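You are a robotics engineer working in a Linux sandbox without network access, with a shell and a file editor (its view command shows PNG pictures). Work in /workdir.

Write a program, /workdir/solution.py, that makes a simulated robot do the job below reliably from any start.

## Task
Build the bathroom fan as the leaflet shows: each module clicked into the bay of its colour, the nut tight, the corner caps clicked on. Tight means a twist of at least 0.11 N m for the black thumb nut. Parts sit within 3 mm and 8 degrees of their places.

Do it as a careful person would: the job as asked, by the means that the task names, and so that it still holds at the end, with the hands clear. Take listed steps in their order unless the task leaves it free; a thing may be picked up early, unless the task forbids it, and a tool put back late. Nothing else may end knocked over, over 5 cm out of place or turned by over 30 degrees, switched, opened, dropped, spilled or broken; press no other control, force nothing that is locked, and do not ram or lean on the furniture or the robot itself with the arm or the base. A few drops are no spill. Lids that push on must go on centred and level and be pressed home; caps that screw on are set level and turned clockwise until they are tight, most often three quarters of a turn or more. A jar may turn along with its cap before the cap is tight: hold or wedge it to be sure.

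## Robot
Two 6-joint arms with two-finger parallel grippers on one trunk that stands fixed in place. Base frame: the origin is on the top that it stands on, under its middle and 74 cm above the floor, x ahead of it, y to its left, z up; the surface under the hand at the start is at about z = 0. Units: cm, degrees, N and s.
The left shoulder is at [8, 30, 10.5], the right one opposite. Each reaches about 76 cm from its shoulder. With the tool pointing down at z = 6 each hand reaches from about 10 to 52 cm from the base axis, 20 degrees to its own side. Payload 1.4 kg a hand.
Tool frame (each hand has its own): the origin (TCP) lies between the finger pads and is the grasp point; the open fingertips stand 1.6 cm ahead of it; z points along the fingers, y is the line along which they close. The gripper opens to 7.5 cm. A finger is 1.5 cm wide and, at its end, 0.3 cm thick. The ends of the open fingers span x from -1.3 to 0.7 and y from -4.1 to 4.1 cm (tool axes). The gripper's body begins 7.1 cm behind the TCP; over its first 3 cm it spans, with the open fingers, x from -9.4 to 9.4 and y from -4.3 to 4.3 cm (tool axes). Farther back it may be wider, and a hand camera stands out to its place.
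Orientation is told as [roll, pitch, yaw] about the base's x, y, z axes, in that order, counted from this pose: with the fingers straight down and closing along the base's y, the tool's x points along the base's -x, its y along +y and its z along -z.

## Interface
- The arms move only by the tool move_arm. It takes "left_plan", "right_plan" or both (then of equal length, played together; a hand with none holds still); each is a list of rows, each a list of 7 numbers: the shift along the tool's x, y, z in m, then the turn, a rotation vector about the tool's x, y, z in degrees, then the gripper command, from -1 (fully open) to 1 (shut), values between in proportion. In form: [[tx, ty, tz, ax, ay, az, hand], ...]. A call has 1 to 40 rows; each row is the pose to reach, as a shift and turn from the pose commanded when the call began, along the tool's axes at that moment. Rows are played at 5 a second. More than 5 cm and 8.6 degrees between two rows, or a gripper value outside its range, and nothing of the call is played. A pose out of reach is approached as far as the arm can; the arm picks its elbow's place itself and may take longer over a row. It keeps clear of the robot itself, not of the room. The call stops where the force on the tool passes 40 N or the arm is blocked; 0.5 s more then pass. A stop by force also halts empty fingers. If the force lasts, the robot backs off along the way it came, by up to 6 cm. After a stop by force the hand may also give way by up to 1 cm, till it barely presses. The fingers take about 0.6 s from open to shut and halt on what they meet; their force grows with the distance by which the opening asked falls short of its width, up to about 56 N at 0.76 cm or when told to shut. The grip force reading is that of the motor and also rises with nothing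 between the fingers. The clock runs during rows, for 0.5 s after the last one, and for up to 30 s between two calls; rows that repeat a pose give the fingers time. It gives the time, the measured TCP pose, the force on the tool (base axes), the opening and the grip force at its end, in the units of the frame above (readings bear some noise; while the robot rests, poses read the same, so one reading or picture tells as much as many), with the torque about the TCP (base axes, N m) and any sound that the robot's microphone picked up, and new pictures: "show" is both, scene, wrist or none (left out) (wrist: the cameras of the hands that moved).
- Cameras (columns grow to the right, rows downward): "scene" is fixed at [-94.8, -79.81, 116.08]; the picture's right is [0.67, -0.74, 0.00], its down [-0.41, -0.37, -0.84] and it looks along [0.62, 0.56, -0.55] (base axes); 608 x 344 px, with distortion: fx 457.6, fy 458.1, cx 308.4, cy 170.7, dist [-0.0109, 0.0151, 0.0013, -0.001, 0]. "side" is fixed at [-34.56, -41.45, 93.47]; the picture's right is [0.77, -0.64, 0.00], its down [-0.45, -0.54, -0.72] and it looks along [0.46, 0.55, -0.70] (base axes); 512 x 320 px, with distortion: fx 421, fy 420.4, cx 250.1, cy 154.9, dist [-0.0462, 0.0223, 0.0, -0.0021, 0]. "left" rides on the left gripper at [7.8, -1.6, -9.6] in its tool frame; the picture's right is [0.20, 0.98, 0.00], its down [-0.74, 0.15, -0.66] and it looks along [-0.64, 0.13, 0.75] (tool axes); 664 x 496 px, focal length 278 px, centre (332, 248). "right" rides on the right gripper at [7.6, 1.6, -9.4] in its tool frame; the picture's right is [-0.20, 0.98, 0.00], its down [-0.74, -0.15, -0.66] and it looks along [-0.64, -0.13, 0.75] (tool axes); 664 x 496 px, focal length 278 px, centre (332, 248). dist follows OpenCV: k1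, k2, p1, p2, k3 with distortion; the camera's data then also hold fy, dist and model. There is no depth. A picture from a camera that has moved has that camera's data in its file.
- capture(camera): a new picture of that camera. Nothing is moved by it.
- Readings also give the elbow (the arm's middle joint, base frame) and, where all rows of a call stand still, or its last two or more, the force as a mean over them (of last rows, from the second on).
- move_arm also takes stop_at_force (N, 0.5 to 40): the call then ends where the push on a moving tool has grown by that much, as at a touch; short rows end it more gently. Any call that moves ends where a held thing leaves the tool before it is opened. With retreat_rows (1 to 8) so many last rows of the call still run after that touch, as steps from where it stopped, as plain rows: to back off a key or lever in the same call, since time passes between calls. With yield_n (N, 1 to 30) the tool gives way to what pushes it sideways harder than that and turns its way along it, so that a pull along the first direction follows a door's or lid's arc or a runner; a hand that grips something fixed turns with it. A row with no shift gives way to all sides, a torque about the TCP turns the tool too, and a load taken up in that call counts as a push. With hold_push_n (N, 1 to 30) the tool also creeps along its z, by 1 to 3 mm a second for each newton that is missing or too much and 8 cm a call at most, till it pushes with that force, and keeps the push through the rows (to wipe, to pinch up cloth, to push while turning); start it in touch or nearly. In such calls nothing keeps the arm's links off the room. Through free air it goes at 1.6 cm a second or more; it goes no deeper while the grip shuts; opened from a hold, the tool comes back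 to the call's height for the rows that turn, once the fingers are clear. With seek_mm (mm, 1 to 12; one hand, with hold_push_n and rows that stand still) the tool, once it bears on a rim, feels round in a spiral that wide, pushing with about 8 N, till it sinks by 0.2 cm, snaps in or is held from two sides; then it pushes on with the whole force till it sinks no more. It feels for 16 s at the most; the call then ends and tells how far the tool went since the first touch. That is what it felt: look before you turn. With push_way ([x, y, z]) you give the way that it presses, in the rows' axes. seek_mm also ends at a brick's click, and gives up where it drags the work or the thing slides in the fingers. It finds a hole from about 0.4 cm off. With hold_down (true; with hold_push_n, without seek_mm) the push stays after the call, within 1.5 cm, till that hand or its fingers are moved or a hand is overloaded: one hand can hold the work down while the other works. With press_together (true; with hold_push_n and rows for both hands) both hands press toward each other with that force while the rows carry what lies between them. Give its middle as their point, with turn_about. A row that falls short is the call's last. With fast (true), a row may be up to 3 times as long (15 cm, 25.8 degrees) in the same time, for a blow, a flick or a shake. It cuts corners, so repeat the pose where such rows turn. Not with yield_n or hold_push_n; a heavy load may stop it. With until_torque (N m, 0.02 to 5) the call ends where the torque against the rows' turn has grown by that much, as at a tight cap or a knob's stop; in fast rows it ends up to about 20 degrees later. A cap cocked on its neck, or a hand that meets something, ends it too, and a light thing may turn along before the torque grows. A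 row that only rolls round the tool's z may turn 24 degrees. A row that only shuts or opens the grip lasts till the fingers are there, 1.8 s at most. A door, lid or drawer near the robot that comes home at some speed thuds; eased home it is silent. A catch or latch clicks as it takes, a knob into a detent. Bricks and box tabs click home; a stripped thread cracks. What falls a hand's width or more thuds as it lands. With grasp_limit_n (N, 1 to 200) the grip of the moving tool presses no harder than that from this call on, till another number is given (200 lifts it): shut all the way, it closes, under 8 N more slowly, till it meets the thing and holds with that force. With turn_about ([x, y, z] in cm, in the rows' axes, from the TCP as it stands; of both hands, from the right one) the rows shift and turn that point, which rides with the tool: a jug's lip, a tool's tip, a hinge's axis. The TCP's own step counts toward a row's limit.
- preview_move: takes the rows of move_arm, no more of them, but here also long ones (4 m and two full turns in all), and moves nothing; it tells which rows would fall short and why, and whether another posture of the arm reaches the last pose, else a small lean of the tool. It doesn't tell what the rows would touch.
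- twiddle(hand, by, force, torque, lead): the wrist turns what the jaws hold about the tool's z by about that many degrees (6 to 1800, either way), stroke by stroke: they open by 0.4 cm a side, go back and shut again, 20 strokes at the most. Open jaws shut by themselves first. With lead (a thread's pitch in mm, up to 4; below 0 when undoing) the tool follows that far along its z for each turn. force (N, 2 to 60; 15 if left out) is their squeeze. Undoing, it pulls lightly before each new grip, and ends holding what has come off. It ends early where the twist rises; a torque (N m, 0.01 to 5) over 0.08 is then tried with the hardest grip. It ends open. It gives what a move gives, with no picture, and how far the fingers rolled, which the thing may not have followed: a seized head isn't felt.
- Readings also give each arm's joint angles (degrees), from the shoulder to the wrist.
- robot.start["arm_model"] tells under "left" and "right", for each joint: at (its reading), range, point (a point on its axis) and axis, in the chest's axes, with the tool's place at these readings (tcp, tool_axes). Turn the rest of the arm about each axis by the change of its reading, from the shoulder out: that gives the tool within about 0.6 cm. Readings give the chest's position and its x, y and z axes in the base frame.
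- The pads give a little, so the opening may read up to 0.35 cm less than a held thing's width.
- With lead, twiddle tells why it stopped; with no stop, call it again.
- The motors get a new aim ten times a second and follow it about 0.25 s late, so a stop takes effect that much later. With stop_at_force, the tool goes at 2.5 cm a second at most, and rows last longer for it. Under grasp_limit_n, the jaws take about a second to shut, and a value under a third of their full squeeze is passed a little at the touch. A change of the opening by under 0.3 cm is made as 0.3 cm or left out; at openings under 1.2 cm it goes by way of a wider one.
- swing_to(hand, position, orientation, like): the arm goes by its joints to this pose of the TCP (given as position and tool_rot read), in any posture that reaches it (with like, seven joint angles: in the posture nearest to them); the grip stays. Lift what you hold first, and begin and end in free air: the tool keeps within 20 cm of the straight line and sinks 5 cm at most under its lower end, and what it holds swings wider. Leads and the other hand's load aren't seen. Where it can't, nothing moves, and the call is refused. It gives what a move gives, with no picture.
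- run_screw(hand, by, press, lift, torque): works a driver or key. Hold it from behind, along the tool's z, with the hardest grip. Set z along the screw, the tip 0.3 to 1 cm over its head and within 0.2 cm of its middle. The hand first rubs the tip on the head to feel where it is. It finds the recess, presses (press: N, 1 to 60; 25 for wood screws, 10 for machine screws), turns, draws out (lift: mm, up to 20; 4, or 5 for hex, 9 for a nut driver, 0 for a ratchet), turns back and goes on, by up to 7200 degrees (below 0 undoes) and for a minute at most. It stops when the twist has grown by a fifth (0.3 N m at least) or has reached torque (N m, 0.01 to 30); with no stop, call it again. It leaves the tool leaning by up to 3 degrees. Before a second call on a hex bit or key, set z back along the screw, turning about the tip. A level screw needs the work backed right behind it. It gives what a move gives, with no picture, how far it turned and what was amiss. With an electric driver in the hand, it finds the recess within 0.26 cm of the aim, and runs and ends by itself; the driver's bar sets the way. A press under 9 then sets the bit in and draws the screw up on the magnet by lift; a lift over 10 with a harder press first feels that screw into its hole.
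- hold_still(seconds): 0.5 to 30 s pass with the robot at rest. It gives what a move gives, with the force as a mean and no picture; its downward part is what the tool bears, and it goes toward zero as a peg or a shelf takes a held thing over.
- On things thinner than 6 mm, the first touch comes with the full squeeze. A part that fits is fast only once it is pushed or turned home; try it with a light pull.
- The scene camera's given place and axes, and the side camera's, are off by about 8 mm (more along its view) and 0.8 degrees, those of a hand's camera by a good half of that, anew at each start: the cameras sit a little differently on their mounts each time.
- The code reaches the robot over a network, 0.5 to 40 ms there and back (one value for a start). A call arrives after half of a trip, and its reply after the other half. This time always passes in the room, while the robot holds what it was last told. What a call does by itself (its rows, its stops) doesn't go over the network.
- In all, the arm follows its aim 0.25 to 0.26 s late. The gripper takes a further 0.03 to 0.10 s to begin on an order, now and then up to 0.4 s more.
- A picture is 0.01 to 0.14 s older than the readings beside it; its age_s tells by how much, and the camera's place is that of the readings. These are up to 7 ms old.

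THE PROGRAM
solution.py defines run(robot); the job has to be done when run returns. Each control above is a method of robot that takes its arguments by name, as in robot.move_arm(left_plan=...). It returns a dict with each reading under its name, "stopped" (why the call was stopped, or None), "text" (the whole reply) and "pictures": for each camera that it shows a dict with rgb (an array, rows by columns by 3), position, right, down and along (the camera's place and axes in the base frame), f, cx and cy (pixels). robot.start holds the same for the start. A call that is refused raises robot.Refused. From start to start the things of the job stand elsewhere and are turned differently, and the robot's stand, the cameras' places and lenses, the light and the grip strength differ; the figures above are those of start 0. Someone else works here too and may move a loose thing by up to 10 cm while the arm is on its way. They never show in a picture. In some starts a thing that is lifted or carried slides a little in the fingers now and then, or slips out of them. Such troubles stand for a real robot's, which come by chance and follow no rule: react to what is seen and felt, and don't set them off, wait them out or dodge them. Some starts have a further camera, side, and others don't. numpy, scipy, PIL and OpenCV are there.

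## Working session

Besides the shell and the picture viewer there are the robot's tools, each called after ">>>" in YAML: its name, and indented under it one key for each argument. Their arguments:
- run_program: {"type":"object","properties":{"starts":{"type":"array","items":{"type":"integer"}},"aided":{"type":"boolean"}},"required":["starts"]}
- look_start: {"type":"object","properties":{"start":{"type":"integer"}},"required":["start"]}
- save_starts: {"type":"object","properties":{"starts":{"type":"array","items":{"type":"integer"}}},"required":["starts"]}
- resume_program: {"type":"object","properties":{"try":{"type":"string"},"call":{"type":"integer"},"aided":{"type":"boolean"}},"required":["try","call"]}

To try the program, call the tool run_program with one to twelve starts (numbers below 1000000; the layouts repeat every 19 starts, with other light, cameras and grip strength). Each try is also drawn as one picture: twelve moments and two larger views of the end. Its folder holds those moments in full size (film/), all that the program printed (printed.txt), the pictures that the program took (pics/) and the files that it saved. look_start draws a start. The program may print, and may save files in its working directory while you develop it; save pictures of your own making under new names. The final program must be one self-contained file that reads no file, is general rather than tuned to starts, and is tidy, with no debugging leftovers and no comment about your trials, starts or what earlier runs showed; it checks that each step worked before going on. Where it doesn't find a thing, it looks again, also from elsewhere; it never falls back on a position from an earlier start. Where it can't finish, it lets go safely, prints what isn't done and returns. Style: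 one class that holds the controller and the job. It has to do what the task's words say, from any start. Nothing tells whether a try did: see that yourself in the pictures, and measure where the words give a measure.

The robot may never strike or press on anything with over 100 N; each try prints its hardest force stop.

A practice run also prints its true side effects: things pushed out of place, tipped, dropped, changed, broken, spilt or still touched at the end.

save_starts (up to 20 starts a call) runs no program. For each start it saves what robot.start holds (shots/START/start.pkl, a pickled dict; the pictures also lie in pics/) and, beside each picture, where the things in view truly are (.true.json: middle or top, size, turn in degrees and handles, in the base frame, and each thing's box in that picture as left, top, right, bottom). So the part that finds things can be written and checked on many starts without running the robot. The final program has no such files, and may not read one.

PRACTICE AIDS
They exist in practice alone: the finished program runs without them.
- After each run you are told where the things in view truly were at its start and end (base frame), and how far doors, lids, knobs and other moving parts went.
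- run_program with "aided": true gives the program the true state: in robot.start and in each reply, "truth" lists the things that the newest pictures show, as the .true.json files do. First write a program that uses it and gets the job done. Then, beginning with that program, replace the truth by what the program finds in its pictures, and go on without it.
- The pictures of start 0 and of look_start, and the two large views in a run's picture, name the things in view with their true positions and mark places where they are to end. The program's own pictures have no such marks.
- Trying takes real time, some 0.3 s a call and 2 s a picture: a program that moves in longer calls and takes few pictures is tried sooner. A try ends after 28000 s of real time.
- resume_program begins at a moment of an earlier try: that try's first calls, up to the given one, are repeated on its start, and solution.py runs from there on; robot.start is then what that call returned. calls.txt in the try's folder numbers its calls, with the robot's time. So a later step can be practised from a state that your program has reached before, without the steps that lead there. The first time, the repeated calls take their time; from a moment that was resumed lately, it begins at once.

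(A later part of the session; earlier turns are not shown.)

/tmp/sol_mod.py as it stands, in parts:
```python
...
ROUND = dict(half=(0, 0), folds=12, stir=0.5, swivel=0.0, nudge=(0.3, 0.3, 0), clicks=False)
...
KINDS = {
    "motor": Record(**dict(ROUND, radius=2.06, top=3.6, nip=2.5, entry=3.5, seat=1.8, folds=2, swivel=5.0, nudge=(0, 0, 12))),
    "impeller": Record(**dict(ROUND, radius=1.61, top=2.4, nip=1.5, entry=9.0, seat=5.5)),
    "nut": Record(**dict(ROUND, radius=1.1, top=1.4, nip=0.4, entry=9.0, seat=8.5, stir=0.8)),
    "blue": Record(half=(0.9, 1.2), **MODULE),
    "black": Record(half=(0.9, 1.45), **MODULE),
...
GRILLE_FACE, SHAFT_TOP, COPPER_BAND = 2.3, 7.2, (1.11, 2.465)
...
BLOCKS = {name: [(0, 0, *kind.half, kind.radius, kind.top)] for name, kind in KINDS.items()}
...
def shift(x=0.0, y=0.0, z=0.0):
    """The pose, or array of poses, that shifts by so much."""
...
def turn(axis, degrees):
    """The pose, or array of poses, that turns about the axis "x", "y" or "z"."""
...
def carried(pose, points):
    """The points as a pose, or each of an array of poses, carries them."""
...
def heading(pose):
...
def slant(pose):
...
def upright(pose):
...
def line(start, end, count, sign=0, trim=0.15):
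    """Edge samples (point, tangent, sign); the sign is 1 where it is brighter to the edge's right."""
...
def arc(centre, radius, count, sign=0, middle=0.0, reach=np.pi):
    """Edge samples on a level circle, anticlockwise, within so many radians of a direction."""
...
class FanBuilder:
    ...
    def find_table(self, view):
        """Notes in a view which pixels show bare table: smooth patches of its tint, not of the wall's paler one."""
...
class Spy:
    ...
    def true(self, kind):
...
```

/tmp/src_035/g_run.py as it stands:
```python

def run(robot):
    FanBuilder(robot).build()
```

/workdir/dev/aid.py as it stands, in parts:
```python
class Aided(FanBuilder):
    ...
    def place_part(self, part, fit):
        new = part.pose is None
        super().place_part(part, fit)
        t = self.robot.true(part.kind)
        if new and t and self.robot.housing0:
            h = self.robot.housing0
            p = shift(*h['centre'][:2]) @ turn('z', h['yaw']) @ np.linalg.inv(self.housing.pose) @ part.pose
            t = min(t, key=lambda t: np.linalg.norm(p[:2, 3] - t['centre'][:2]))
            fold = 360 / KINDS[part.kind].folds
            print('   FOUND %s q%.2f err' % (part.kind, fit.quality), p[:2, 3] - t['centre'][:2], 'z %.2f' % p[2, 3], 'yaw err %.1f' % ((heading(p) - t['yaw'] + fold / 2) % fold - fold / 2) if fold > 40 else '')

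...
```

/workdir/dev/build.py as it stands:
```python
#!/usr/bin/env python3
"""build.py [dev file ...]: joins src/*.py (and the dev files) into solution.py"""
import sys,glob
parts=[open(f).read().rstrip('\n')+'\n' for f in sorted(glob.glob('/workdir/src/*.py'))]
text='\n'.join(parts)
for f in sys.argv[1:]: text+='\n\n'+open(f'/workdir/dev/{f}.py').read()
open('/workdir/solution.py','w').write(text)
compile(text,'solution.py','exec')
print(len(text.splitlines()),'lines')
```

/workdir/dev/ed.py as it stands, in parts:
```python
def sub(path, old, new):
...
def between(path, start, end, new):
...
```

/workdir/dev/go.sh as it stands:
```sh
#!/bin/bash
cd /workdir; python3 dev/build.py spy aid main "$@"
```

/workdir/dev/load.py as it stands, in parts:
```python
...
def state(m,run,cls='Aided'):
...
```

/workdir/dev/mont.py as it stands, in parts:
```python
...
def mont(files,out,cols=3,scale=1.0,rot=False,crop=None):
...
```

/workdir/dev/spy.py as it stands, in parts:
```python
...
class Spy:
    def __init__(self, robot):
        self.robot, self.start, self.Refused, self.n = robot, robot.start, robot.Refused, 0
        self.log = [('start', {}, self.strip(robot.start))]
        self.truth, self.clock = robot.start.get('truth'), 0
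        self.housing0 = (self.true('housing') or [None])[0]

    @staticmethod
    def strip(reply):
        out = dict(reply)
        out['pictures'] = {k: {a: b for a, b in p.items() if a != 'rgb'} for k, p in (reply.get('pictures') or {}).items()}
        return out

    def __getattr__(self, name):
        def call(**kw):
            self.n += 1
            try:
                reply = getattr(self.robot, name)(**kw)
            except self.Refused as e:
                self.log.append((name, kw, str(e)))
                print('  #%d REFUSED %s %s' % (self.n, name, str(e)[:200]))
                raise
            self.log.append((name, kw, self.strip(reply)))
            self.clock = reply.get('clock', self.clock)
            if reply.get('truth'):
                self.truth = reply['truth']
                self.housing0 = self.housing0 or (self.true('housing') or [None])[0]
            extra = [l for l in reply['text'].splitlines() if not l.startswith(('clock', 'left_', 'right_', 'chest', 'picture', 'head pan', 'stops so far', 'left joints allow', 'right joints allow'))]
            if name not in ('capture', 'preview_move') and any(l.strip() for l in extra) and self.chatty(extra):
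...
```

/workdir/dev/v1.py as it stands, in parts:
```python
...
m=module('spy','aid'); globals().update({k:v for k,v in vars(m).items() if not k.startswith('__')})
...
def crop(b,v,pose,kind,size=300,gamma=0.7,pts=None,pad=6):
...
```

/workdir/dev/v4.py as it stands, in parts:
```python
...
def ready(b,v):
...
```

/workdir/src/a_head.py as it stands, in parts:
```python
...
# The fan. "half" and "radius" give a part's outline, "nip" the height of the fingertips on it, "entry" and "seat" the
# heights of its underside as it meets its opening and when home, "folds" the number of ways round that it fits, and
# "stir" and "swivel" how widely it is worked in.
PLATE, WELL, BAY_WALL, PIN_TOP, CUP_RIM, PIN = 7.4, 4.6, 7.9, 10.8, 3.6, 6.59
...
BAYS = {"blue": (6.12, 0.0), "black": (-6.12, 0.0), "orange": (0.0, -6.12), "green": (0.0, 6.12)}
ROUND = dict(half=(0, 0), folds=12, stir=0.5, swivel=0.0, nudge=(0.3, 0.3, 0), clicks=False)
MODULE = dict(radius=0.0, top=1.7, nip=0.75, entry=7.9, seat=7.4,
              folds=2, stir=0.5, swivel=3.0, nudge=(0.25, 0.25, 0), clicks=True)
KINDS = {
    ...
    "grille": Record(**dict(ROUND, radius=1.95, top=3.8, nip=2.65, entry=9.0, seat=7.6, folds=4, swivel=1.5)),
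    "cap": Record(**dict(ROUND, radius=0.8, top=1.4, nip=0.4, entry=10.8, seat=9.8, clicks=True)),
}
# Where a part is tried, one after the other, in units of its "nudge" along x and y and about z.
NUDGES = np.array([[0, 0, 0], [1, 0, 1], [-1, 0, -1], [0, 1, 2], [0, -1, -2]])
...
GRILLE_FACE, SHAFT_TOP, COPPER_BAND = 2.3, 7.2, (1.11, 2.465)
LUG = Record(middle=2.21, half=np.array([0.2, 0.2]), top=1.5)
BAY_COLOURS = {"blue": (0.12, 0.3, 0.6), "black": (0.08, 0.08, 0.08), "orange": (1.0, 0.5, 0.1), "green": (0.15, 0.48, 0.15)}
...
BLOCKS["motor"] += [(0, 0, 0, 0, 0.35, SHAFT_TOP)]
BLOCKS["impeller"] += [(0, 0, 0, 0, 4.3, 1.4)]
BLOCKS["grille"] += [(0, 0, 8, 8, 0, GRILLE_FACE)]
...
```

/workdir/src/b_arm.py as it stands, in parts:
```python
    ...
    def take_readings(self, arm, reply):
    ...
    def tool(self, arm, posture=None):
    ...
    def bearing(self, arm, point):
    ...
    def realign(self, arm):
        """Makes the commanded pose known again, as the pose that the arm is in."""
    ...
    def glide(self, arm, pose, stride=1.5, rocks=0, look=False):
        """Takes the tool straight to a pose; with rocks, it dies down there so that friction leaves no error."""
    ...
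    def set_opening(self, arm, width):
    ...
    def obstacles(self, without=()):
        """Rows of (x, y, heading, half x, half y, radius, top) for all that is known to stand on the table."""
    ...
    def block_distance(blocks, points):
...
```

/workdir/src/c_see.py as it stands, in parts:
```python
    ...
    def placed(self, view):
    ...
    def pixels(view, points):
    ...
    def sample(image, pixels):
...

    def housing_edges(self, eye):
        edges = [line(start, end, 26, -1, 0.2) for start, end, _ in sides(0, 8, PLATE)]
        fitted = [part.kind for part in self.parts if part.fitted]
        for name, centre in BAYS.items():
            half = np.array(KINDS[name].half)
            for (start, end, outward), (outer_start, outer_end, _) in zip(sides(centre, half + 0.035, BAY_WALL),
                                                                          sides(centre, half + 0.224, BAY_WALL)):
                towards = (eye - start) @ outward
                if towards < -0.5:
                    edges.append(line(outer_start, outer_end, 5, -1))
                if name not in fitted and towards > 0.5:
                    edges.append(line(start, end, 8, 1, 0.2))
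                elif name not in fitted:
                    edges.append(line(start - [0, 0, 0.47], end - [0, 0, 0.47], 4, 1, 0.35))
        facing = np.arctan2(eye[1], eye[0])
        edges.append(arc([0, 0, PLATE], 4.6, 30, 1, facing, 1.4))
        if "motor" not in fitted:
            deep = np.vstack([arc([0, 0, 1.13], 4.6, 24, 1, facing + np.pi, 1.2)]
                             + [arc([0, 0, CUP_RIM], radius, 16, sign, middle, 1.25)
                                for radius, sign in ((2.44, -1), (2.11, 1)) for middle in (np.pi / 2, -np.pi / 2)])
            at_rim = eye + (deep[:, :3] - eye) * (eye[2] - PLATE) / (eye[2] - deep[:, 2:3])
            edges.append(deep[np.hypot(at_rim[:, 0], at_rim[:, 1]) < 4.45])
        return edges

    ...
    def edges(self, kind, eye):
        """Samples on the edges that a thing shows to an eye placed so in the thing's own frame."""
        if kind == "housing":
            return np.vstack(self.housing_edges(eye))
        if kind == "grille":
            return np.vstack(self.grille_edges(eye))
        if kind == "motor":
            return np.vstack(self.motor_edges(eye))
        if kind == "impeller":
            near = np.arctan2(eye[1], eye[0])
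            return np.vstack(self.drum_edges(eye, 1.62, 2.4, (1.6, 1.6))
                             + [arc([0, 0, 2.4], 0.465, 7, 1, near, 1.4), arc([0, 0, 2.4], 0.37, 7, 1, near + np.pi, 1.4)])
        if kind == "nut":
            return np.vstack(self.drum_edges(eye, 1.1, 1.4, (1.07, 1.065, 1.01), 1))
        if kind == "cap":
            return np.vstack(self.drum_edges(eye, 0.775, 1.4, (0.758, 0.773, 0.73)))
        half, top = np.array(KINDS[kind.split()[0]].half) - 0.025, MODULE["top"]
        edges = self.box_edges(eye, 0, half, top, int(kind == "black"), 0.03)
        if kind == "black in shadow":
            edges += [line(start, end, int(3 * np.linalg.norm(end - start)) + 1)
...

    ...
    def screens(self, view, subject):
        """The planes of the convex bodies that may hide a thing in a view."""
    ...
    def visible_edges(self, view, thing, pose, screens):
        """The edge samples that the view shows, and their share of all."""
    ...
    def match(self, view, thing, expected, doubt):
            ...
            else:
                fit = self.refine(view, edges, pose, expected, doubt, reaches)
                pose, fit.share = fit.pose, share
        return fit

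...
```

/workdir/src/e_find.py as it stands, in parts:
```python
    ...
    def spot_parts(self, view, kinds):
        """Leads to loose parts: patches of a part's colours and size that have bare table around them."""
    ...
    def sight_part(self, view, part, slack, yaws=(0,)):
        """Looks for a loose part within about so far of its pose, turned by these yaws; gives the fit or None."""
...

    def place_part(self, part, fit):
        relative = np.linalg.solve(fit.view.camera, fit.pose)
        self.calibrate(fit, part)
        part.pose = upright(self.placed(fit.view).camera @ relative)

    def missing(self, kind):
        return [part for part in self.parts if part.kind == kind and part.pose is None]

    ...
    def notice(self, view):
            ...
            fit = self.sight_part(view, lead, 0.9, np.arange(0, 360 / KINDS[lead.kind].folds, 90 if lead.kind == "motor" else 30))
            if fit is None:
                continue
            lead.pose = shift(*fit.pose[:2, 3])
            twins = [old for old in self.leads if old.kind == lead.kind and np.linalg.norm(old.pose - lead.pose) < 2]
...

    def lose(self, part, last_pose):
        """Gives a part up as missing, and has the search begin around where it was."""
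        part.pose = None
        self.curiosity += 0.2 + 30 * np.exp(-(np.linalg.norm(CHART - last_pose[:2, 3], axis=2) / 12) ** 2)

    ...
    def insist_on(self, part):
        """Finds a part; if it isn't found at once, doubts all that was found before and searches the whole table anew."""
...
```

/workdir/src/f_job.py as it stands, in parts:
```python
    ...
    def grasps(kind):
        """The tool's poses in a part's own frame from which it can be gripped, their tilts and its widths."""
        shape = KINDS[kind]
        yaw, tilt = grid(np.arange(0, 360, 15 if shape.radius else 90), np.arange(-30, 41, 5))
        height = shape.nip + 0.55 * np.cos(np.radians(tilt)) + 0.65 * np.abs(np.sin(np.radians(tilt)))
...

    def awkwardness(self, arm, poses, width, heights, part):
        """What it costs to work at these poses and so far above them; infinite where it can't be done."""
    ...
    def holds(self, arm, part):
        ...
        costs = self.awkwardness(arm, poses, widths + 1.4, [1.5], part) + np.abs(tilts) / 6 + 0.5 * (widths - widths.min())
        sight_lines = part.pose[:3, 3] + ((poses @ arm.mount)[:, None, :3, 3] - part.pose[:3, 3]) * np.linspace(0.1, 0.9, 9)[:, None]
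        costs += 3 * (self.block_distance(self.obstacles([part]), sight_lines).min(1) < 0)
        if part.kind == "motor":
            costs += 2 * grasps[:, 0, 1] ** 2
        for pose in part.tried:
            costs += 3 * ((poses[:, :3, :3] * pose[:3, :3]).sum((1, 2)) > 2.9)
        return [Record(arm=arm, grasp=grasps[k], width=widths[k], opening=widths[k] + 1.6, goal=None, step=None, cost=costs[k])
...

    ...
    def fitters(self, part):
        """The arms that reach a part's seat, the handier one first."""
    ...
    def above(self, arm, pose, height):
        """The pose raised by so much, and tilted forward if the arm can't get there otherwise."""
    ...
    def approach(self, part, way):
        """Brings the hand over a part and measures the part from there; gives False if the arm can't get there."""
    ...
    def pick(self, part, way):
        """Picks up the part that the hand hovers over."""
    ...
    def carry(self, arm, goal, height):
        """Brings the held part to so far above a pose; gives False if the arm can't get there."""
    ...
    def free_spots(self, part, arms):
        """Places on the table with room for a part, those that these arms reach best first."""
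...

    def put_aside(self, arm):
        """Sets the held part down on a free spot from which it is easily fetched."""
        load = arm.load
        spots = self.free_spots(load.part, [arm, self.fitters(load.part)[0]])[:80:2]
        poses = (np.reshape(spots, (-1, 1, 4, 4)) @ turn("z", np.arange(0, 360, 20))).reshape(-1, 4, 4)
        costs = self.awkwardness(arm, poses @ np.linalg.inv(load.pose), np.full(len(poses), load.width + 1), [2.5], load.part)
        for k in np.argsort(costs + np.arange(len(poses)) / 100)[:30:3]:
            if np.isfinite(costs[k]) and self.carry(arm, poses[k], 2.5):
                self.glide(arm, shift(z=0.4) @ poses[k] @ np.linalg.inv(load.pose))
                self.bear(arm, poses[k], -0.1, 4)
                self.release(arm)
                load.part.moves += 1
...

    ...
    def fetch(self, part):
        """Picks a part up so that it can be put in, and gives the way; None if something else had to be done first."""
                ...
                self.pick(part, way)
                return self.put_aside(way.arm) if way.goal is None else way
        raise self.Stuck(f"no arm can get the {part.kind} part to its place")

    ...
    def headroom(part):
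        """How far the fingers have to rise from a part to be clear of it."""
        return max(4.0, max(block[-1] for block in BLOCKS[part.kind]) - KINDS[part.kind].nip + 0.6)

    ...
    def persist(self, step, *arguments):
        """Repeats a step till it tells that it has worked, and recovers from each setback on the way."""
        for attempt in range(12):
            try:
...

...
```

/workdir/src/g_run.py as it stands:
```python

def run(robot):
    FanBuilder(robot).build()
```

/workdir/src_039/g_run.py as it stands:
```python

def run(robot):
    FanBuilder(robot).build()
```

```bash
cd /workdir; cat dev/pic.py; grep -n "survey" runs/040_start141/dev.txt | sed -n '8,40p' | cut -c1-120; grep -n "^#[4-6][0-9] motor" runs/040_start141/dev.txt | head -30
```

```text
"""pic.py RUN:n,n RUN:n [scale] -> viz/m.png"""
from v4 import *
ims=[]; sc=0.7
for a in sys.argv[1:]:
    if ':' not in a: sc=float(a); continue
    run,ns=a.split(':'); ns=list(map(int,ns.split(',')))
    b=state(m,run)
    for v in b.kept:
        if v.n in ns:
            im=cv2.imdecode(v.png,1)[...,::-1].copy(); im=im[::-1,::-1].copy(); cv2.putText(im,str(v.n),(5,20),0,0.7,(0,0,255),2); ims.append(cv2.resize(im,None,fx=sc,fy=sc))
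    del b
mont(ims[:9],'/workdir/viz/m.png',3)
166:#26 survey left [-70.   7. 104.  68.   1. -80.] cam [26. 11. 19.] miss ['motor', 'impeller', 'nut', 'orange', 'green
173:#28 survey left [-51.  25.  82.  68.  14. -87.] cam [40. 11. 21.] miss ['motor', 'impeller', 'nut', 'orange', 'green
188:#30 survey left [ -49.   42.   59.   79.   18. -102.] cam [47.  6. 21.] miss ['motor', 'impeller', 'orange', 'green'
202:#33 survey left [ 46.  13. 101.  45.   8.  -9.] cam [24. 50. 14.] miss ['motor', 'impeller', 'green']
207:#35 survey left [ 43. -28. 113.  82.   4.  69.] cam [25. 32. 27.] miss ['motor', 'green']
211:#37 survey left [ 40.  -1.  96.  59. -24. 104.] cam [41. 43. 35.] miss ['green']
218:#40 survey left [ -1.   1. 100.  62.  17.  23.] cam [28. 26. 20.] miss ['green']
232:#54 survey left [ 81. -25. 112.  78.  -9. -19.] cam [ 7. 37. 24.] miss ['motor']
242:#56 survey left [ 75.   4.  99.  81. -15.  63.] cam [26. 51. 27.] miss ['motor']
246:#58 survey left [ 80. -17. 109.  82.  20.  33.] cam [14. 41. 23.] miss ['motor']
250:#61 survey left [10.  1. 83. 80. -1. -2.] cam [24. 32. 28.] miss ['motor']
254:#64 survey left [-82.  -9.  99.  82. -22. -64.] cam [15. 15. 24.] miss ['motor']
258:#66 survey left [-89.  -5.  93.  78. -22. -77.] cam [14.  8. 24.] miss ['motor']
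259:#69 survey left [-41.  17.  69.  81.   9. -18.] cam [27. 16. 27.] miss ['motor']
266:#71 survey left [-46.  50.  36.  67. -14.  54.] cam [ 29. -11.  22.] miss ['motor']
273:#74 survey left [91.  8. 77. 81. 21. 69.] cam [15. 62. 26.] miss ['motor']
277:#76 survey left [ 37.  -2.  92.  82.  13. 110.] cam [39. 43. 27.] miss ['motor']
287:#80 survey left [-89.  42.  38.  77. -19.  -5.] cam [ 4. -6. 22.] miss ['motor']
288:#83 survey left [-10.   1.  88.  82.  24.  76.] cam [33. 17. 25.] miss ['motor']
295:#85 survey left [-33.   5.  80.  82.  15.  90.] cam [29.  4. 29.] miss ['motor']
296:#87 survey left [-46.  46.  37.  69.  -7. 108.] cam [ 37. -17.  28.] miss ['motor']
306:#91 survey left [-98. -28. 112.  82. -11. -67.] cam [14. 19. 24.] miss ['motor']
313:#94 survey left [29. 33. 42. 79. -9. -9.] cam [36. 46. 26.] miss ['motor']
317:#96 survey left [ 79.  42.  37.  81. -13.  -7.] cam [15. 65. 23.] miss ['motor']
318:#98 survey left [-81.  29.  56.  77.  -1.  77.] cam [  0. -13.  28.] miss ['motor']
319:#101 survey left [92. 30. 54. 81. 21. 65.] cam [14. 71. 23.] miss ['motor']
320:#103 survey left [ 99. -32. 105.  82.  12.  40.] cam [13. 40. 28.] miss ['motor']
324:#105 survey left [ 97. -22. 108.  81.  14.  62.] cam [15. 47. 26.] miss ['motor']
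331:#109 survey right [  5.   1.  81.  82. -16. -77.] cam [ 34. -17.  29.] miss ['motor']
332:#111 survey right [  3.  -0. 102.  57. -24.  26.] cam [ 27. -36.  22.] miss ['motor']
336:#114 survey right [ 80. -17. 109.  82.  20.  32.] cam [ 10. -21.  24.] miss ['motor']
343:#117 survey right [  8.   0.  95.  83. -17. -74.] cam [ 30. -17.  23.] miss ['motor']
350:#119 survey right [ 23.  42.  44.  76.  19. -73.] cam [42.  0. 28.] miss ['motor']
225:#43 motor q0.85 n94 off -0.17 0.21 0.01 0.0 0.1 2.2
227:#46 motor q0.85 n93 off 0.04 -0.01 -0.01 -0.2 0.1 0.3
228:#48 motor q0.83 n86 off -0.04 0.00 -0.01 -0.3 0.2 -0.2
229:#48 motor q0.83 n86 off -0.04 0.00 -0.01 -0.3 0.2 -0.2
233:#54 motor q0.39 n46 off 0.20 -2.34 -0.02 0.0 0.0 -3.0
234:#54 motor q0.32 n35 off 0.17 -2.39 -0.01 0.0 0.0 0.4
235:#54 motor q0.32 n38 off -0.03 -0.06 0.02 -0.0 -0.0 0.8
236:#54 motor q0.28 n30 off 0.22 0.23 0.06 0.0 0.0 -29.9
237:#54 motor q0.38 n35 off -1.49 0.02 -0.20 0.0 -0.0 -3.7
238:#54 motor q0.27 n28 off 0.20 -0.01 0.19 -0.0 -0.0 2.7
239:#54 motor q0.14 n15 off 0.81 1.93 0.01 -0.0 0.0 -0.4
240:#54 motor q0.18 n17 off 0.04 1.82 0.07 -0.0 -0.0 9.4
241:#54 motor q0.14 n14 off 0.01 0.07 0.00 -0.0 -0.0 0.0
243:#56 motor q0.34 n37 off 1.22 -0.30 -0.01 -0.0 0.0 -20.4
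244:#56 motor q0.38 n45 off 1.09 -0.18 -0.02 -0.1 0.1 -28.7
245:#56 motor q0.37 n41 off 0.28 -0.17 -0.02 -0.0 0.0 -4.8
247:#58 motor q0.30 n34 off 0.29 -1.34 -0.00 0.0 0.0 -24.1
248:#58 motor q0.32 n35 off 0.28 -1.32 -0.01 -0.1 -0.0 -24.9
249:#58 motor q0.28 n31 off 0.28 -0.74 -0.08 0.1 -0.0 -3.1
251:#61 motor q0.29 n32 off 0.38 -0.21 -0.00 0.0 0.0 -20.0
252:#61 motor q0.26 n29 off -0.49 -0.46 -0.02 0.0 0.0 -37.6
253:#61 motor q0.34 n37 off -0.31 -0.08 -0.09 0.0 -0.0 2.5
255:#64 motor q0.22 n24 off 1.64 -1.00 -0.02 0.1 0.0 13.6
256:#64 motor q0.31 n34 off 1.19 -2.36 0.30 0.0 -0.0 -27.7
257:#64 motor q0.25 n27 off 0.08 0.08 0.01 0.0 -0.0 -2.3
260:#69 motor q0.20 n20 off -0.76 1.43 -0.10 -0.1 0.0 40.1
261:#69 motor q0.24 n22 off -0.65 1.34 -0.16 -0.0 0.0 21.3
262:#69 motor q0.25 n23 off 0.01 0.02 -0.00 -0.0 -0.0 -1.5
263:#69 motor q0.28 n31 off -0.20 0.55 -0.08 -0.0 0.0 16.7
264:#69 motor q0.35 n39 off -0.20 0.54 -0.11 -0.0 0.0 33.5
```

```bash
cd /workdir/dev; python3 pic.py 040_start141:54,56,58,74,76,105 0.9; cat v4.py | head -40; cat v19.py
```

```text
from v1 import *
def ready(b,v):
    v.rgb=cv2.imdecode(v.png,1).astype(np.float32); v.image=b.vivid(v.rgb); return b.placed(v)
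def around(b,v,size=330,gamma=0.6,pts=None,half=3.0):
    px=b.pixels(v,carried(v.tool,np.array([[0,0,1.5]])))[0]; h=half*v.f/14; k=size/2/h
    M=np.array([[-k,0,size/2+k*px[0]],[0,-k,size/2+k*px[1]]])
    im=cv2.warpAffine((255*(v.rgb[...,::-1]/255.)**gamma).astype(np.uint8),M,(size,size),flags=cv2.INTER_CUBIC)
    if pts is not None:
        for p in b.pixels(v,pts)@M[:,:2].T+M[:,2]: cv2.circle(im,tuple(np.round(p*8).astype(int)),6,(0,0,255),-1,cv2.LINE_AA,3)
    cv2.putText(im,str(v.n),(3,14),0,0.5,(0,0,255),1)
    return im
if __name__=='__main__':
    b=state(m,sys.argv[1]); lo,hi=map(int,sys.argv[2:4]); ims=[]
    for v in b.kept:
        if lo<=v.n<=hi:
            ready(b,v); pts=None
            if v.load:
                pose=v.tool@v.load.pose
                e,_=b.visible_edges(v,v.load.part,pose,b.screens(v,v.load.part)); pts=carried(pose,e[:,:3])
            ims.append(around(b,v,pts=pts,half=float(sys.argv[4]) if len(sys.argv)>4 else 3.0))
    mont(ims[:12],'/workdir/viz/m.png',4)
"""v19.py RUN kind x y n..: fits at a place, overlaid"""
from v4 import *
run,kind=sys.argv[1:3]; P=np.array([float(sys.argv[3]),float(sys.argv[4]),1.0]); ns=list(map(int,sys.argv[5:]))
b=state(m,run); kept=[v for v in b.kept if v.n in ns]; b.kept=None; ims=[]
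import io,contextlib
for p in b.parts: p.pose,p.fitted=None,False
print(b.true_base(b.arms[0])[:3,3], b.block_distance(b.obstacles(),P[None]*[1,1,0]))
for v in kept:
    v=ready(b,Record(**vars(v))); b.find_table(v); leads=[l for l in b.spot_parts(v,[kind]) if np.linalg.norm(l.pose[:2,3]-P[:2])<2.5]
    lead=leads[0] if leads else Record(kind=kind,pose=shift(*P[:2]),fitted=False)
    buf=io.StringIO()
    with contextlib.redirect_stdout(buf): fit=b.sight_part(v,lead,0.9,np.arange(0,180,30))
    print(v.n,lead.pose[:2,3],b.is_taken(lead.pose),[l.split()[2] for l in buf.getvalue().splitlines()],fit and (fit.pose[:3,3].round(1),round(heading(fit.pose))))
    if fit:
        e,_=b.visible_edges(v,lead,fit.pose,b.screens(v,lead)); im=crop(b,v,fit.pose,kind,size=330,pad=14,pts=e[:,:3]); cv2.putText(im,str(v.n),(3,14),0,0.5,(0,0,255),1); ims.append(im)
mont(ims,'/workdir/viz/m.png',4)
```

View /workdir/viz/m.png

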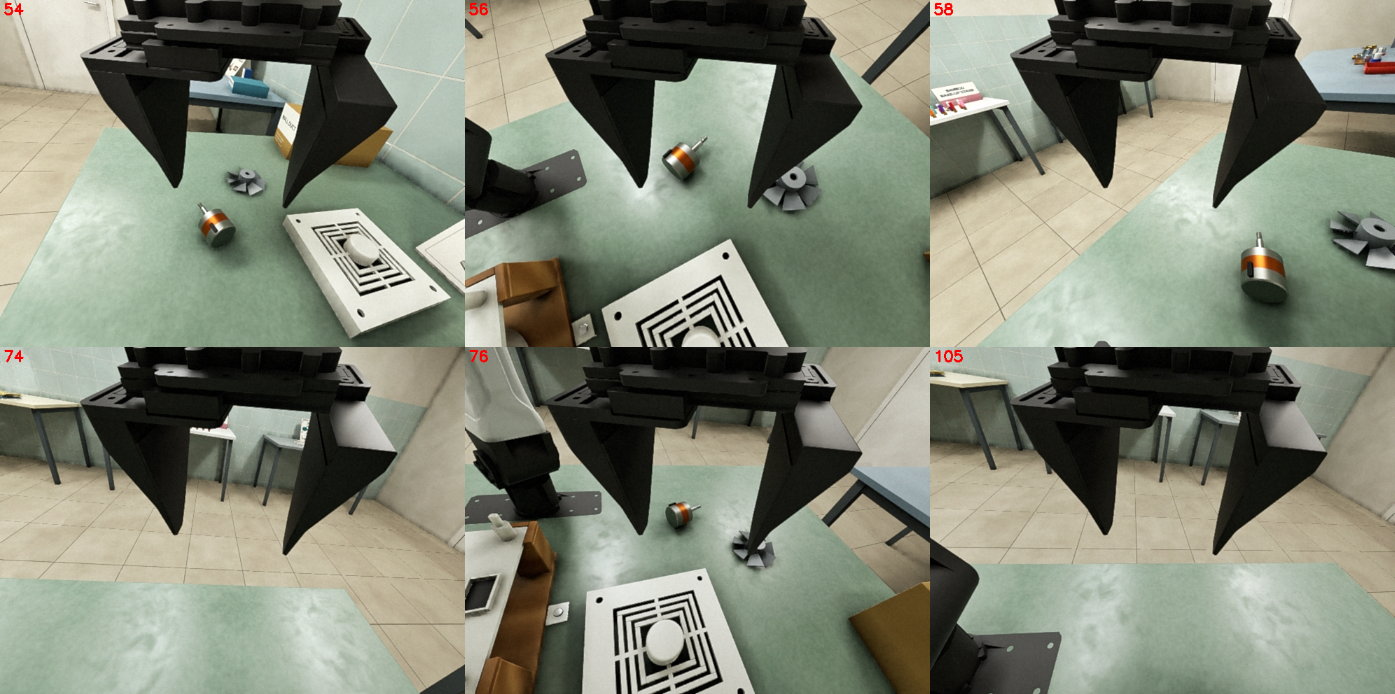

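```bash
cd /workdir; for d in runs/*/; do if [ -f $d/dev.txt ] && grep -q "left the tool\|isn't held" $d/dev.txt; then echo -n "$d "; awk '/===== pick/{k=$4} /left the tool|isn.t held/{printf "%s(%s) ", k, $1}' $d/dev.txt; tail -1 $d/dev.txt | cut -c1-40; fi; done; ls -d runs/0[23]* runs/04* | wc -l; grep -c SLIDE runs/0[34]*/dev.txt | grep -v ":0" | wc -l; grep -h SLIDE runs/0[34]*/dev.txt | awk '{print $3}' | sort | uniq -c
```

```text
runs/020_start0/ black(Setback:) black(Setback:) black(Setback:) black(Setback:) black(Setback:) black(Setback:) black(Setback:) black(Setback:) STUCK the black part couldn't be put in
runs/021_start0/ motor(#62) motor(Setback:) DONE t=1198
runs/022_start5/ black(Setback:) black(Setback:) black(Setback:) black(Setback:) black(Setback:) black(Setback:) black(Setback:) STUCK the black part couldn't be put in
runs/035_start105/ green(#515) DONE t=1223
runs/035_start107/ motor(#94) motor(Setback:) DONE t=1355
runs/039_start136/ motor(#303) STUCK
runs/040_start131/ blue(#426) DONE t=1403
runs/040_start141/ motor(#50) STUCK
91
19
     10 black
      1 blue
      1 cap
      1 green
      1 grille
      1 impeller
     11 motor
      5 nut
      3 orange
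```

```bash
cd /workdir; rm -rf src_040; cp -r src src_040; cd dev; cat ed.py; python3 - <<'EOF'
from ed import *
sub(H,'''    "cap": Record(**dict(ROUND, radius=0.8, top=1.4, nip=0.4, entry=10.8, seat=9.8, clicks=True)),
''','''    "cap": Record(**dict(ROUND, radius=0.8, top=1.4, nip=0.4, entry=10.8, seat=9.8, clicks=True)),
    "toppled motor": Record(**dict(ROUND, radius=2.06, top=4.1, nip=1.2, folds=0, grips=2)),
''')
sub(H,'ROUND = dict(half=(0, 0), folds=12,','ROUND = dict(half=(0, 0), grips=24, folds=12,')
sub(H,'              folds=2, stir=0.5, swivel=3.0','              grips=4, folds=2, stir=0.5, swivel=3.0')
sub(H,'''"folds" the number of ways round that it fits, and
# "stir" and "swivel" how widely it is worked in.''','''"grips" and "folds" the numbers of ways round that
# it can be held and that it fits, and "stir" and "swivel" how widely it is worked in.''')
sub(H,'''BLOCKS["impeller"] +=''','''BLOCKS["toppled motor"] = [(-0.8, 0, 1.8, 2.06, 0, 4.1), (2.8, 0, 1.8, 0.4, 0, 2.5)]
BLOCKS["impeller"] +=''')
sub(H,'''LUG = Record(''','''ON_ITS_SIDE = np.array([[0, 0, 1, -2.6], [0, 1, 0, 0], [-1, 0, 0, 2.06], [0, 0, 0, 1]])       # the motor's pose when toppled
LUG = Record(''')
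sub(C,'''    def housing_edges(self, eye):''','''    @staticmethod
    def toppled_edges(eye):
        x, y, z, _ = np.linalg.solve(ON_ITS_SIDE, np.r_[eye, 1])
        facing, across = np.arctan2(y, x), np.arccos(min(2.06 / np.hypot(x, y), 0.9))
        edges = [arc([0, 0, level], 2.05, 14, 0, facing, 0.85 * across) for level in (0.03, *COPPER_BAND, 3.57)]
        edges += [arc([0, 0, end], 2.03, 14, 0, facing + np.pi, 1.4) for end, side in ((0, -1), (3.6, 1)) if side * (z - end) > 3]
        for side in (1, -1):
            for radius, angle, ends in ((2.07, across, (0, 3.6)), (0.27, np.pi / 2, (5.0, SHAFT_TOP))):
                start = radius * np.array([np.cos(facing + side * angle), np.sin(facing + side * angle)])
                edges.append(line([*start, ends[0]], [*start, ends[1]], 10))
        edges = np.vstack(edges)
        return np.c_[carried(ON_ITS_SIDE, edges[:, :3]), edges[:, 3:6] @ ON_ITS_SIDE[:3, :3].T, edges[:, 6]]

    def housing_edges(self, eye):''')
sub(C,'''        if kind == "impeller":
''','''        if kind == "toppled motor":
            return self.toppled_edges(eye)
        if kind == "impeller":
''')
sub(C,"pose, fit.share = fit.pose, share","pose, fit.share, fit.kind = fit.pose, share, thing.kind")
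sub(E,'''        part.pose = upright(self.placed(fit.view).camera @ relative)
''','''        part.pose = upright(self.placed(fit.view).camera @ relative)
        if fit.kind == "toppled motor":
            part.kind = fit.kind
''')
sub(E,'''            if fit is None:
                continue
            lead.pose''','''            if fit is None and lead.kind == "motor" and self.parts[0].tried:
                fit = self.sight_part(view, Record(**dict(vars(lead), kind="toppled motor")), 0.9, np.arange(0, 360, 30))
            if fit is None:
                continue
            lead.pose''')
sub(E,'''        part.pose = None
        self.curiosity +=''','''        part.pose, part.kind = None, part.kind.split()[-1]
        self.curiosity +=''')
sub(F,"np.arange(0, 360, 15 if shape.radius else 90)","np.arange(0, 360, 360 / shape.grips)")
sub(F,'''        sight_lines = part.pose[:3, 3] + ((poses @ arm.mount)[:, None, :3, 3] - part.pose[:3, 3]) * np.linspace(0.1, 0.9, 9)[:, None]
        costs += 3 * (self.block_distance(self.obstacles([part]), sight_lines).min(1) < 0)
''','''        eyes = (shift(z=2.0) @ poses @ arm.mount)[:, None, :3, 3]
        sight_lines = part.pose[:3, 3] + (eyes - part.pose[:3, 3]) * np.linspace(0.1, 0.9, 17)[:, None]
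        costs += np.clip(-6 * self.block_distance(self.obstacles([part]), sight_lines).min(1), 0, 9)
''')
sub(F,'''        for pose in part.tried:
''','''        if part.kind == "toppled motor":
            costs += 25 * (0.65 + grasps[:, 0, 2])
        for pose in part.tried:
''')
between(F,'    def put_aside(self, arm):','        for k in np.argsort(costs + np.arange','''    def put_aside(self, arm):
        """Sets the held part down on a free spot; the toppled motor so nearly upright that it rights itself."""
        load, slants, stances = arm.load, np.zeros(1), np.eye(4)
        if load.part.kind == "toppled motor":
            slants = np.arange(0, 37, 9)
            stances = shift(z=2.06 * np.sin(np.radians(slants))) @ turn("y", slants) @ np.linalg.inv(ON_ITS_SIDE)
        spots = self.free_spots(load.part, [arm, self.fitters(load.part)[0]])[:80:2 * len(slants)]
        poses = (np.reshape(spots, (-1, 1, 1, 4, 4)) @ turn("z", np.arange(0, 360, 20)[:, None]) @ stances).reshape(-1, 4, 4)
        costs = self.awkwardness(arm, poses @ np.linalg.inv(load.pose), np.full(len(poses), load.width + 1), [2.5], load.part)
        costs += np.resize(slants, len(costs)) / 3
''')
sub(F,'''                return self.put_aside(way.arm) if way.goal is None else way
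''','''                if way.goal is not None:
                    return way
                self.put_aside(way.arm)
                return self.lose(part, part.pose) if part.kind == "toppled motor" else None
''')
sub(F,"max(block[-1] for block in BLOCKS[part.kind]) - KINDS","max(block[-1] for block in BLOCKS[part.kind.split()[-1]]) - KINDS")
sub(F,"for attempt in range(12):","for attempt in range(16):")
EOF
cd ..; sed -i 's|fold = 360 / KINDS\[part.kind\].folds|fold = 360 / max(1, KINDS[part.kind].folds)|' dev/aid.py; sed -i 's|if NAMES.get(t\[.name.\]) == kind\]|if NAMES.get(t["name"]) == kind.split()[-1]]|' dev/spy.py; printf '\ndef run(robot):\n    FanBuilder(robot).build()\n' > src/g_run.py; cat -A src/g_run.py; dev/go.sh job; cat dev/v1.py | head -40
```

```text
def sub(path, old, new):
    path = '/workdir/' + path
    s = open(path).read(); assert s.count(old) == 1, (path, old[:70], s.count(old)); open(path, 'w').write(s.replace(old, new))
def between(path, start, end, new):
    path = '/workdir/' + path
    s = open(path).read(); assert s.count(start) == 1, (path, start, s.count(start)); a = s.index(start)
    b = s.index(end, a + 1) if end else len(s)
    open(path, 'w').write(s[:a] + new + s[b:])
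H, I, B, C, D, E, F = ('src/%s.py' % n for n in 'a_head a_init b_arm c_see d_chart e_find f_job'.split())
$
def run(robot):$
    FanBuilder(robot).build()$
2114 lines
from load import *
m=module('spy','aid'); globals().update({k:v for k,v in vars(m).items() if not k.startswith('__')})
from mont import mont
def crop(b,v,pose,kind,size=300,gamma=0.7,pts=None,pad=6):
    c=np.vstack([block_corners(k) for k in BLOCKS[kind]])
    px=b.pixels(v,carried(pose,c)); mid=(px.min(0)+px.max(0))/2; h=(px.max(0)-px.min(0)).max()/2+pad; k=size/2/h
    M=np.array([[-k,0,size/2+k*mid[0]],[0,-k,size/2+k*mid[1]]])
    im=cv2.warpAffine((255*(v.rgb[...,::-1]/255.)**gamma).astype(np.uint8),M,(size,size),flags=cv2.INTER_CUBIC)
    if pts is not None:
        for p in b.pixels(v,carried(pose,pts))@M[:,:2].T+M[:,2]: cv2.circle(im,tuple(np.round(p*8).astype(int)),6,(0,0,255),-1,cv2.LINE_AA,3)
    return im
def ready(b,v):
    v.rgb=(v.rgb if hasattr(v,'rgb') else v.image).astype(np.float32); v.image=b.vivid(v.rgb); return b.placed(v)
def views(run,kinds):
    b=state(m,run)
    for v in b.kept:
        if v.tag is not None and v.tag.kind in kinds:
            yield b,ready(b,v)
if __name__=='__main__':
    ims=[]
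    for run in ('013_start0','013_start2'):
        ims+=[crop(b,v,v.tag.pose,v.tag.kind) for b,v in views(run,sys.argv[2:])][::int(sys.argv[1])]
    mont(ims,'/workdir/viz/m.png',4)
```

```bash
cd /workdir/dev; cat > v20.py <<'EOF'
"""v20.py RUN x y n..: toppled motor fits"""
from v4 import *
run=sys.argv[1]; P=np.array([float(sys.argv[2]),float(sys.argv[3]),1.0]); ns=list(map(int,sys.argv[4:]))
b=state(m,run); kept=[v for v in b.kept if v.n in ns]; b.kept=None; ims=[]
import io,contextlib,time
for p in b.parts: p.pose,p.fitted=None,False
for v in kept:
    v=ready(b,Record(**vars(v))); b.find_table(v); leads=[l for l in b.spot_parts(v,['motor']) if np.linalg.norm(l.pose[:2,3]-P[:2])<4]
    if not leads: print(v.n,'no lead'); continue
    lead=leads[0]; lead.kind='toppled motor'
    buf=io.StringIO(); t=time.time()
    with contextlib.redirect_stdout(buf): fit=b.sight_part(v,lead,0.9,np.arange(0,360,30))
    print(v.n,lead.pose[:2,3],'%.2f'%lead.score,' '.join(l.split()[2] for l in buf.getvalue().splitlines()),fit and (fit.pose[:3,3].round(1),round(heading(fit.pose))),'%.1f s'%(time.time()-t))
    if fit:
        e,_=b.visible_edges(v,lead,fit.pose,b.screens(v,lead)); im=crop(b,v,fit.pose,lead.kind,size=440,pad=4,pts=e[:,:3]); cv2.putText(im,str(v.n),(3,14),0,0.5,(0,0,255),1); ims.append(im)
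mont(ims,'/workdir/viz/m.png',3)
EOF
python3 v20.py 040_start141 12.8 55.2 54 56 58 76 103 74
```

```text
54 [13.5 55.5] 0.74 motor motor motor motor motor motor motor motor motor motor motor motor (array([13.5, 55. , -0. ]), 109) 2.4 s
56 [13. 54.] 0.73 motor motor motor motor motor motor motor motor motor motor motor motor (array([13.6, 54.6,  0. ]), 110) 2.3 s
58 [13.  55.5] 0.68 motor motor motor motor motor motor motor motor motor motor motor motor (array([13.2, 54.8,  0. ]), 108) 2.1 s
74 no lead
76 [12.5 55. ] 0.65 motor motor motor motor motor motor motor motor motor motor motor motor (array([13.5, 54.8, -0.1]), 112) 1.6 s
103 no lead
```

View /workdir/viz/m.png

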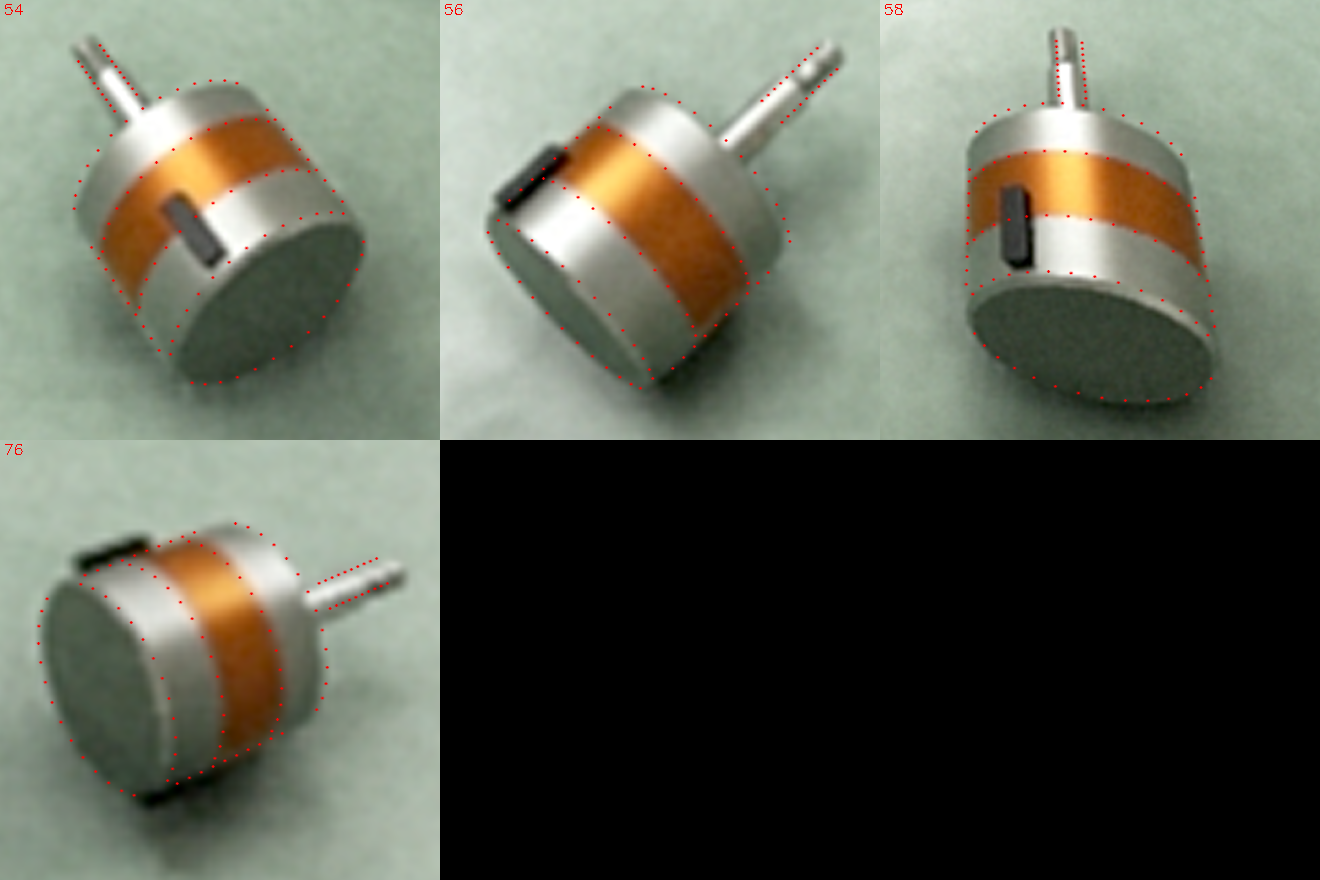

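```bash
cd /workdir/dev; sed -i 's/(0.27, np.pi \/ 2, (5.0, SHAFT_TOP))/(0.3, np.pi \/ 2, (5.0, SHAFT_TOP))/' ../src/c_see.py; sed -i "s/l.split()\[2\] for l/l.split()[3][1:]+'@'+str(round(float(l.split()[-1])+30*i)) for i,l/; s/in buf.getvalue().splitlines())/in enumerate(buf.getvalue().splitlines()))/" v20.py; ./go.sh job; python3 v20.py 040_start141 12.8 55.2 54 56 58 76; ls ex*.py | tail -3; cat $(ls ex*.py | tail -1); sed -n 44,56p ../runs/040_start141/calls.txt | cut -c1-150
```

```text
2114 lines
54 [13.5 55.5] 0.74 0.36@29 0.38@29 0.36@34 0.68@109 0.68@109 0.67@109 0.29@197 0.39@210 0.62@286 0.65@288 0.66@288 0.65@291 (array([13.5, 55. , -0. ]), 109) 2.3 s
56 [13. 54.] 0.73 0.38@25 0.29@13 0.36@18 0.79@110 0.77@110 0.79@110 0.35@204 0.35@195 0.74@290 0.74@290 0.74@290 0.75@290 (array([13.6, 54.6,  0. ]), 110) 2.5 s
58 [13.  55.5] 0.68 0.25@31 0.26@12 0.38@22 0.70@108 0.67@109 0.57@112 0.28@216 0.27@205 0.59@289 0.59@289 0.59@289 0.41@291 (array([13.2, 54.8,  0. ]), 108) 2.6 s
76 [12.5 55. ] 0.65 0.49@-2 0.45@8 0.38@81 0.84@110 0.83@110 0.83@113 0.47@174 0.50@174 0.43@287 0.75@290 0.76@290 0.76@291 (array([13.5, 54.8, -0. ]), 110) 1.8 s
ex7.py
ex8.py
ex9.py
def main(b, spy):
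    arm = prepare(b, spy)
    rng = np.random.default_rng(0)
    for part in b.parts[:10]:
        poses, tilts, widths = b.grasps(part.kind)
        high = shift(z=4.5 if part.kind == 'motor' else 1.5 if part.kind in ('impeller', 'grille') else 2.0)
        cost = b.awkwardness(arm, high @ part.pose @ poses, 7.5 + 0 * widths, [1.0], None)
        ok = np.flatnonzero(cost < 6)
        chosen = rng.permutation(ok)[:{'motor': 12, 'impeller': 6}.get(part.kind, 4)]
        chosen = sorted(chosen, key=lambda k: b.posture_for(arm, part.pose @ poses[k])[5])
        for k in chosen:
            b.tag = part
            r = b.travel(arm, b.posture_for(arm, high @ part.pose @ poses[k]), look=True)
            if r: b.view_of(arm, r)
    print('done')
44 114.8 s move_arm
45 115.8 s move_arm
46 118.3 s move_arm
47 120.1 s move_arm
48 121.5 s move_arm
49 122.5 s preview_move
50 125.0 s move_arm
51 125.7 s swing_to
52 129.6 s move_arm
53 129.7 s preview_move
54 131.6 s move_arm
55 135.9 s preview_move
56 139.6 s move_arm
```

```bash
cd /workdir/dev; python3 - <<'EOF'
from ed import *
sub(E,'''                fit = self.sight_part(view, Record(**dict(vars(lead), kind="toppled motor")), 0.9, np.arange(0, 360, 30))
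''','''                fit = self.sight_toppled(view, lead)
''')
sub(E,'''    def place_part(self, part, fit):''','''    def sight_toppled(self, view, lead):
        """Looks for the motor lying on its side, with its shaft at the end where less of the table shows."""
        def merit(fit):
            shaft = carried(fit.pose, line([2.5, 0, 2.06], [4.6, 0, 2.06], 8)[:, :3])
            return fit.quality - 0.3 * self.sample(view.table, self.pixels(view, shaft)).mean()

        guise = Record(kind="toppled motor", pose=lead.pose, fitted=False)
        return max(filter(None, (self.sight_part(view, guise, 0.9, [yaw]) for yaw in range(0, 360, 30))), key=merit, default=None)

    def place_part(self, part, fit):''')
EOF
cat > ex10.py <<'EOF'
STATE = '/workdir/runs/040_start141/state.pkl'
def topple(b, arm, yaw):
    """Test rig: lays the upright motor down with its shaft towards about that bearing."""
    part = b.parts[0]
    b.insist_on(part)
    holds = [h for h in b.holds(arm, part) if 24 < 180 - slant(h.grasp) < 41]
    for way in holds:
        if b.approach(part, way):
            break
    b.pick(part, way)
    load = arm.load
    spots = b.free_spots(part, [arm])[:60:6]
    options = [(s @ shift(z=2.06) @ turn('z', yaw + d) @ turn('y', t) @ turn('z', r), abs(d) / 5 + (90 - t) / 5 + i / 5) for i, s in enumerate(spots) for d in (0, -15, 15, -30, 30) for t in (58, 66, 74) for r in range(0, 360, 15)]
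    poses = np.array([o[0] for o in options]); tools = poses @ np.linalg.inv(load.pose)
    ok = np.abs(tools[:, 2, 1]) < 0.15
    poses, tools, c = poses[ok], tools[ok], np.array([o[1] for o in options])[ok]
    c = c + b.awkwardness(arm, tools, np.full(len(tools), 5.2), [2.5], part)
    for k in np.argsort(c)[:10]:
        if np.isfinite(c[k]) and b.carry(arm, poses[k], 2.5):
            b.glide(arm, shift(z=0.1) @ tools[k])
            b.set_opening(arm, 5.6); arm.load = None
            b.glide(arm, b.above(arm, b.tool(arm), 6.0))
            b.lose(part, poses[k]); print('TOPPLED at', poses[k][:3, 3], 'shaft', poses[k][:3, 2])
            return
    print('cannot topple'); b.put_aside(arm)


def main(b, spy):
    for arm in b.arms:
        b.take_readings(arm, spy.start)
        arm.command = arm.parked = arm.posture
        arm.adrift, arm.load = True, None
        arm.grip = 1.0 if arm.width < 1 else -1.0
    arm = b.worker = b.arms[0]
    b.realign(arm)
    for s in b.surveys: s.spent = False
    part = b.parts[0]
    b.lose(part, b.tool(arm))
    def stand(part):
        b.insist_on(part)
        print('#%d FOUND as' % spy.n, part.kind, part.pose[:3, 3], heading(part.pose), [(t['centre'], t.get('tilt')) for t in spy.true('motor')])
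        if part.kind == 'motor':
            return True
        b.fetch(part)
    b.persist(stand, part)
    for yaw in (200, 330, 280, 30, 150):
        topple(b, arm, yaw)
        b.persist(stand, part)
    b.persist(b.fit, part)
    print('DONE')
EOF
python3 build.py spy aid ex10 resume
```

```text
2171 lines
```

>>> resume_program:
  try: "040_start141"
  call: 51
  aided: true

```text
start 141: the program ran to its end; ended at 179 s after 20 calls; force stops 0; side effects: xfan motor is still touched; picture: runs/041_start141/film.png
truly, at the start (base frame, cm): fan motor middle [15.5, 53.2, 3.6], turned 58.0 degrees; grey impeller middle [22.5, 66.1, 1.2], turned -78.0 degrees; fan grille middle [33.5, 46.5, 1.9], turned -90.0 degrees; green timer module middle [42.2, 30.1, 0.9], turned 152.0 degrees; orange terminal block middle [42.7, 16.1, 0.9], turned -64.0 degrees; black capacitor middle [25.3, 8.0, 0.9], turned 14.0 degrees; blue damp sensor middle [35.0, 9.6, 0.9], turned 173.0 degrees; black thumb nut middle [42.0, 10.0, 0.7], turned -92.0 degrees; grey corner cap middle [40.8, -1.5, 0.7], turned -143.0 degrees; grey corner cap middle [45.2, -1.3, 0.7], turned 90.0 degrees; grey corner cap middle [2.4, 13.4, 0.7], turned -78.0 degrees; grey corner cap middle [28.0, -4.1, 0.7], turned 32.0 degrees; fan carton middle [52.0, -27.0, 8.5], turned -99.0 degrees; fan housing middle [26.5, 25.0, 5.9], turned -90.0 degrees; leaflet middle [56.5, 24.6, 13.3], turned -92.0 degrees
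truly, at the end (base frame, cm): fan motor middle [15.5, 2.1, 3.9], turned -117.0 degrees; fan grille middle [33.5, 46.5, 1.9], turned -90.0 degrees; green timer module middle [42.2, 30.1, 0.9], turned 152.0 degrees; orange terminal block middle [42.7, 16.1, 0.9], turned -64.0 degrees; black capacitor middle [25.3, 8.0, 0.9], turned 14.0 degrees; blue damp sensor middle [35.0, 9.6, 0.9], turned 173.0 degrees; black thumb nut middle [42.0, 10.0, 0.7], turned -92.0 degrees; grey corner cap middle [40.8, -1.5, 0.7], turned -143.0 degrees; grey corner cap middle [45.2, -1.3, 0.7], turned 90.0 degrees; grey corner cap middle [2.4, 13.4, 0.7], turned -78.0 degrees; grey corner cap middle [28.0, -4.1, 0.7], turned 32.0 degrees; fan housing middle [26.5, 25.0, 5.9], turned -90.0 degrees; fan carton middle [52.0, -27.0, 8.5], turned -99.0 degrees
AttributeError: 'types.SimpleNamespace' object has no attribute 'seat'
```

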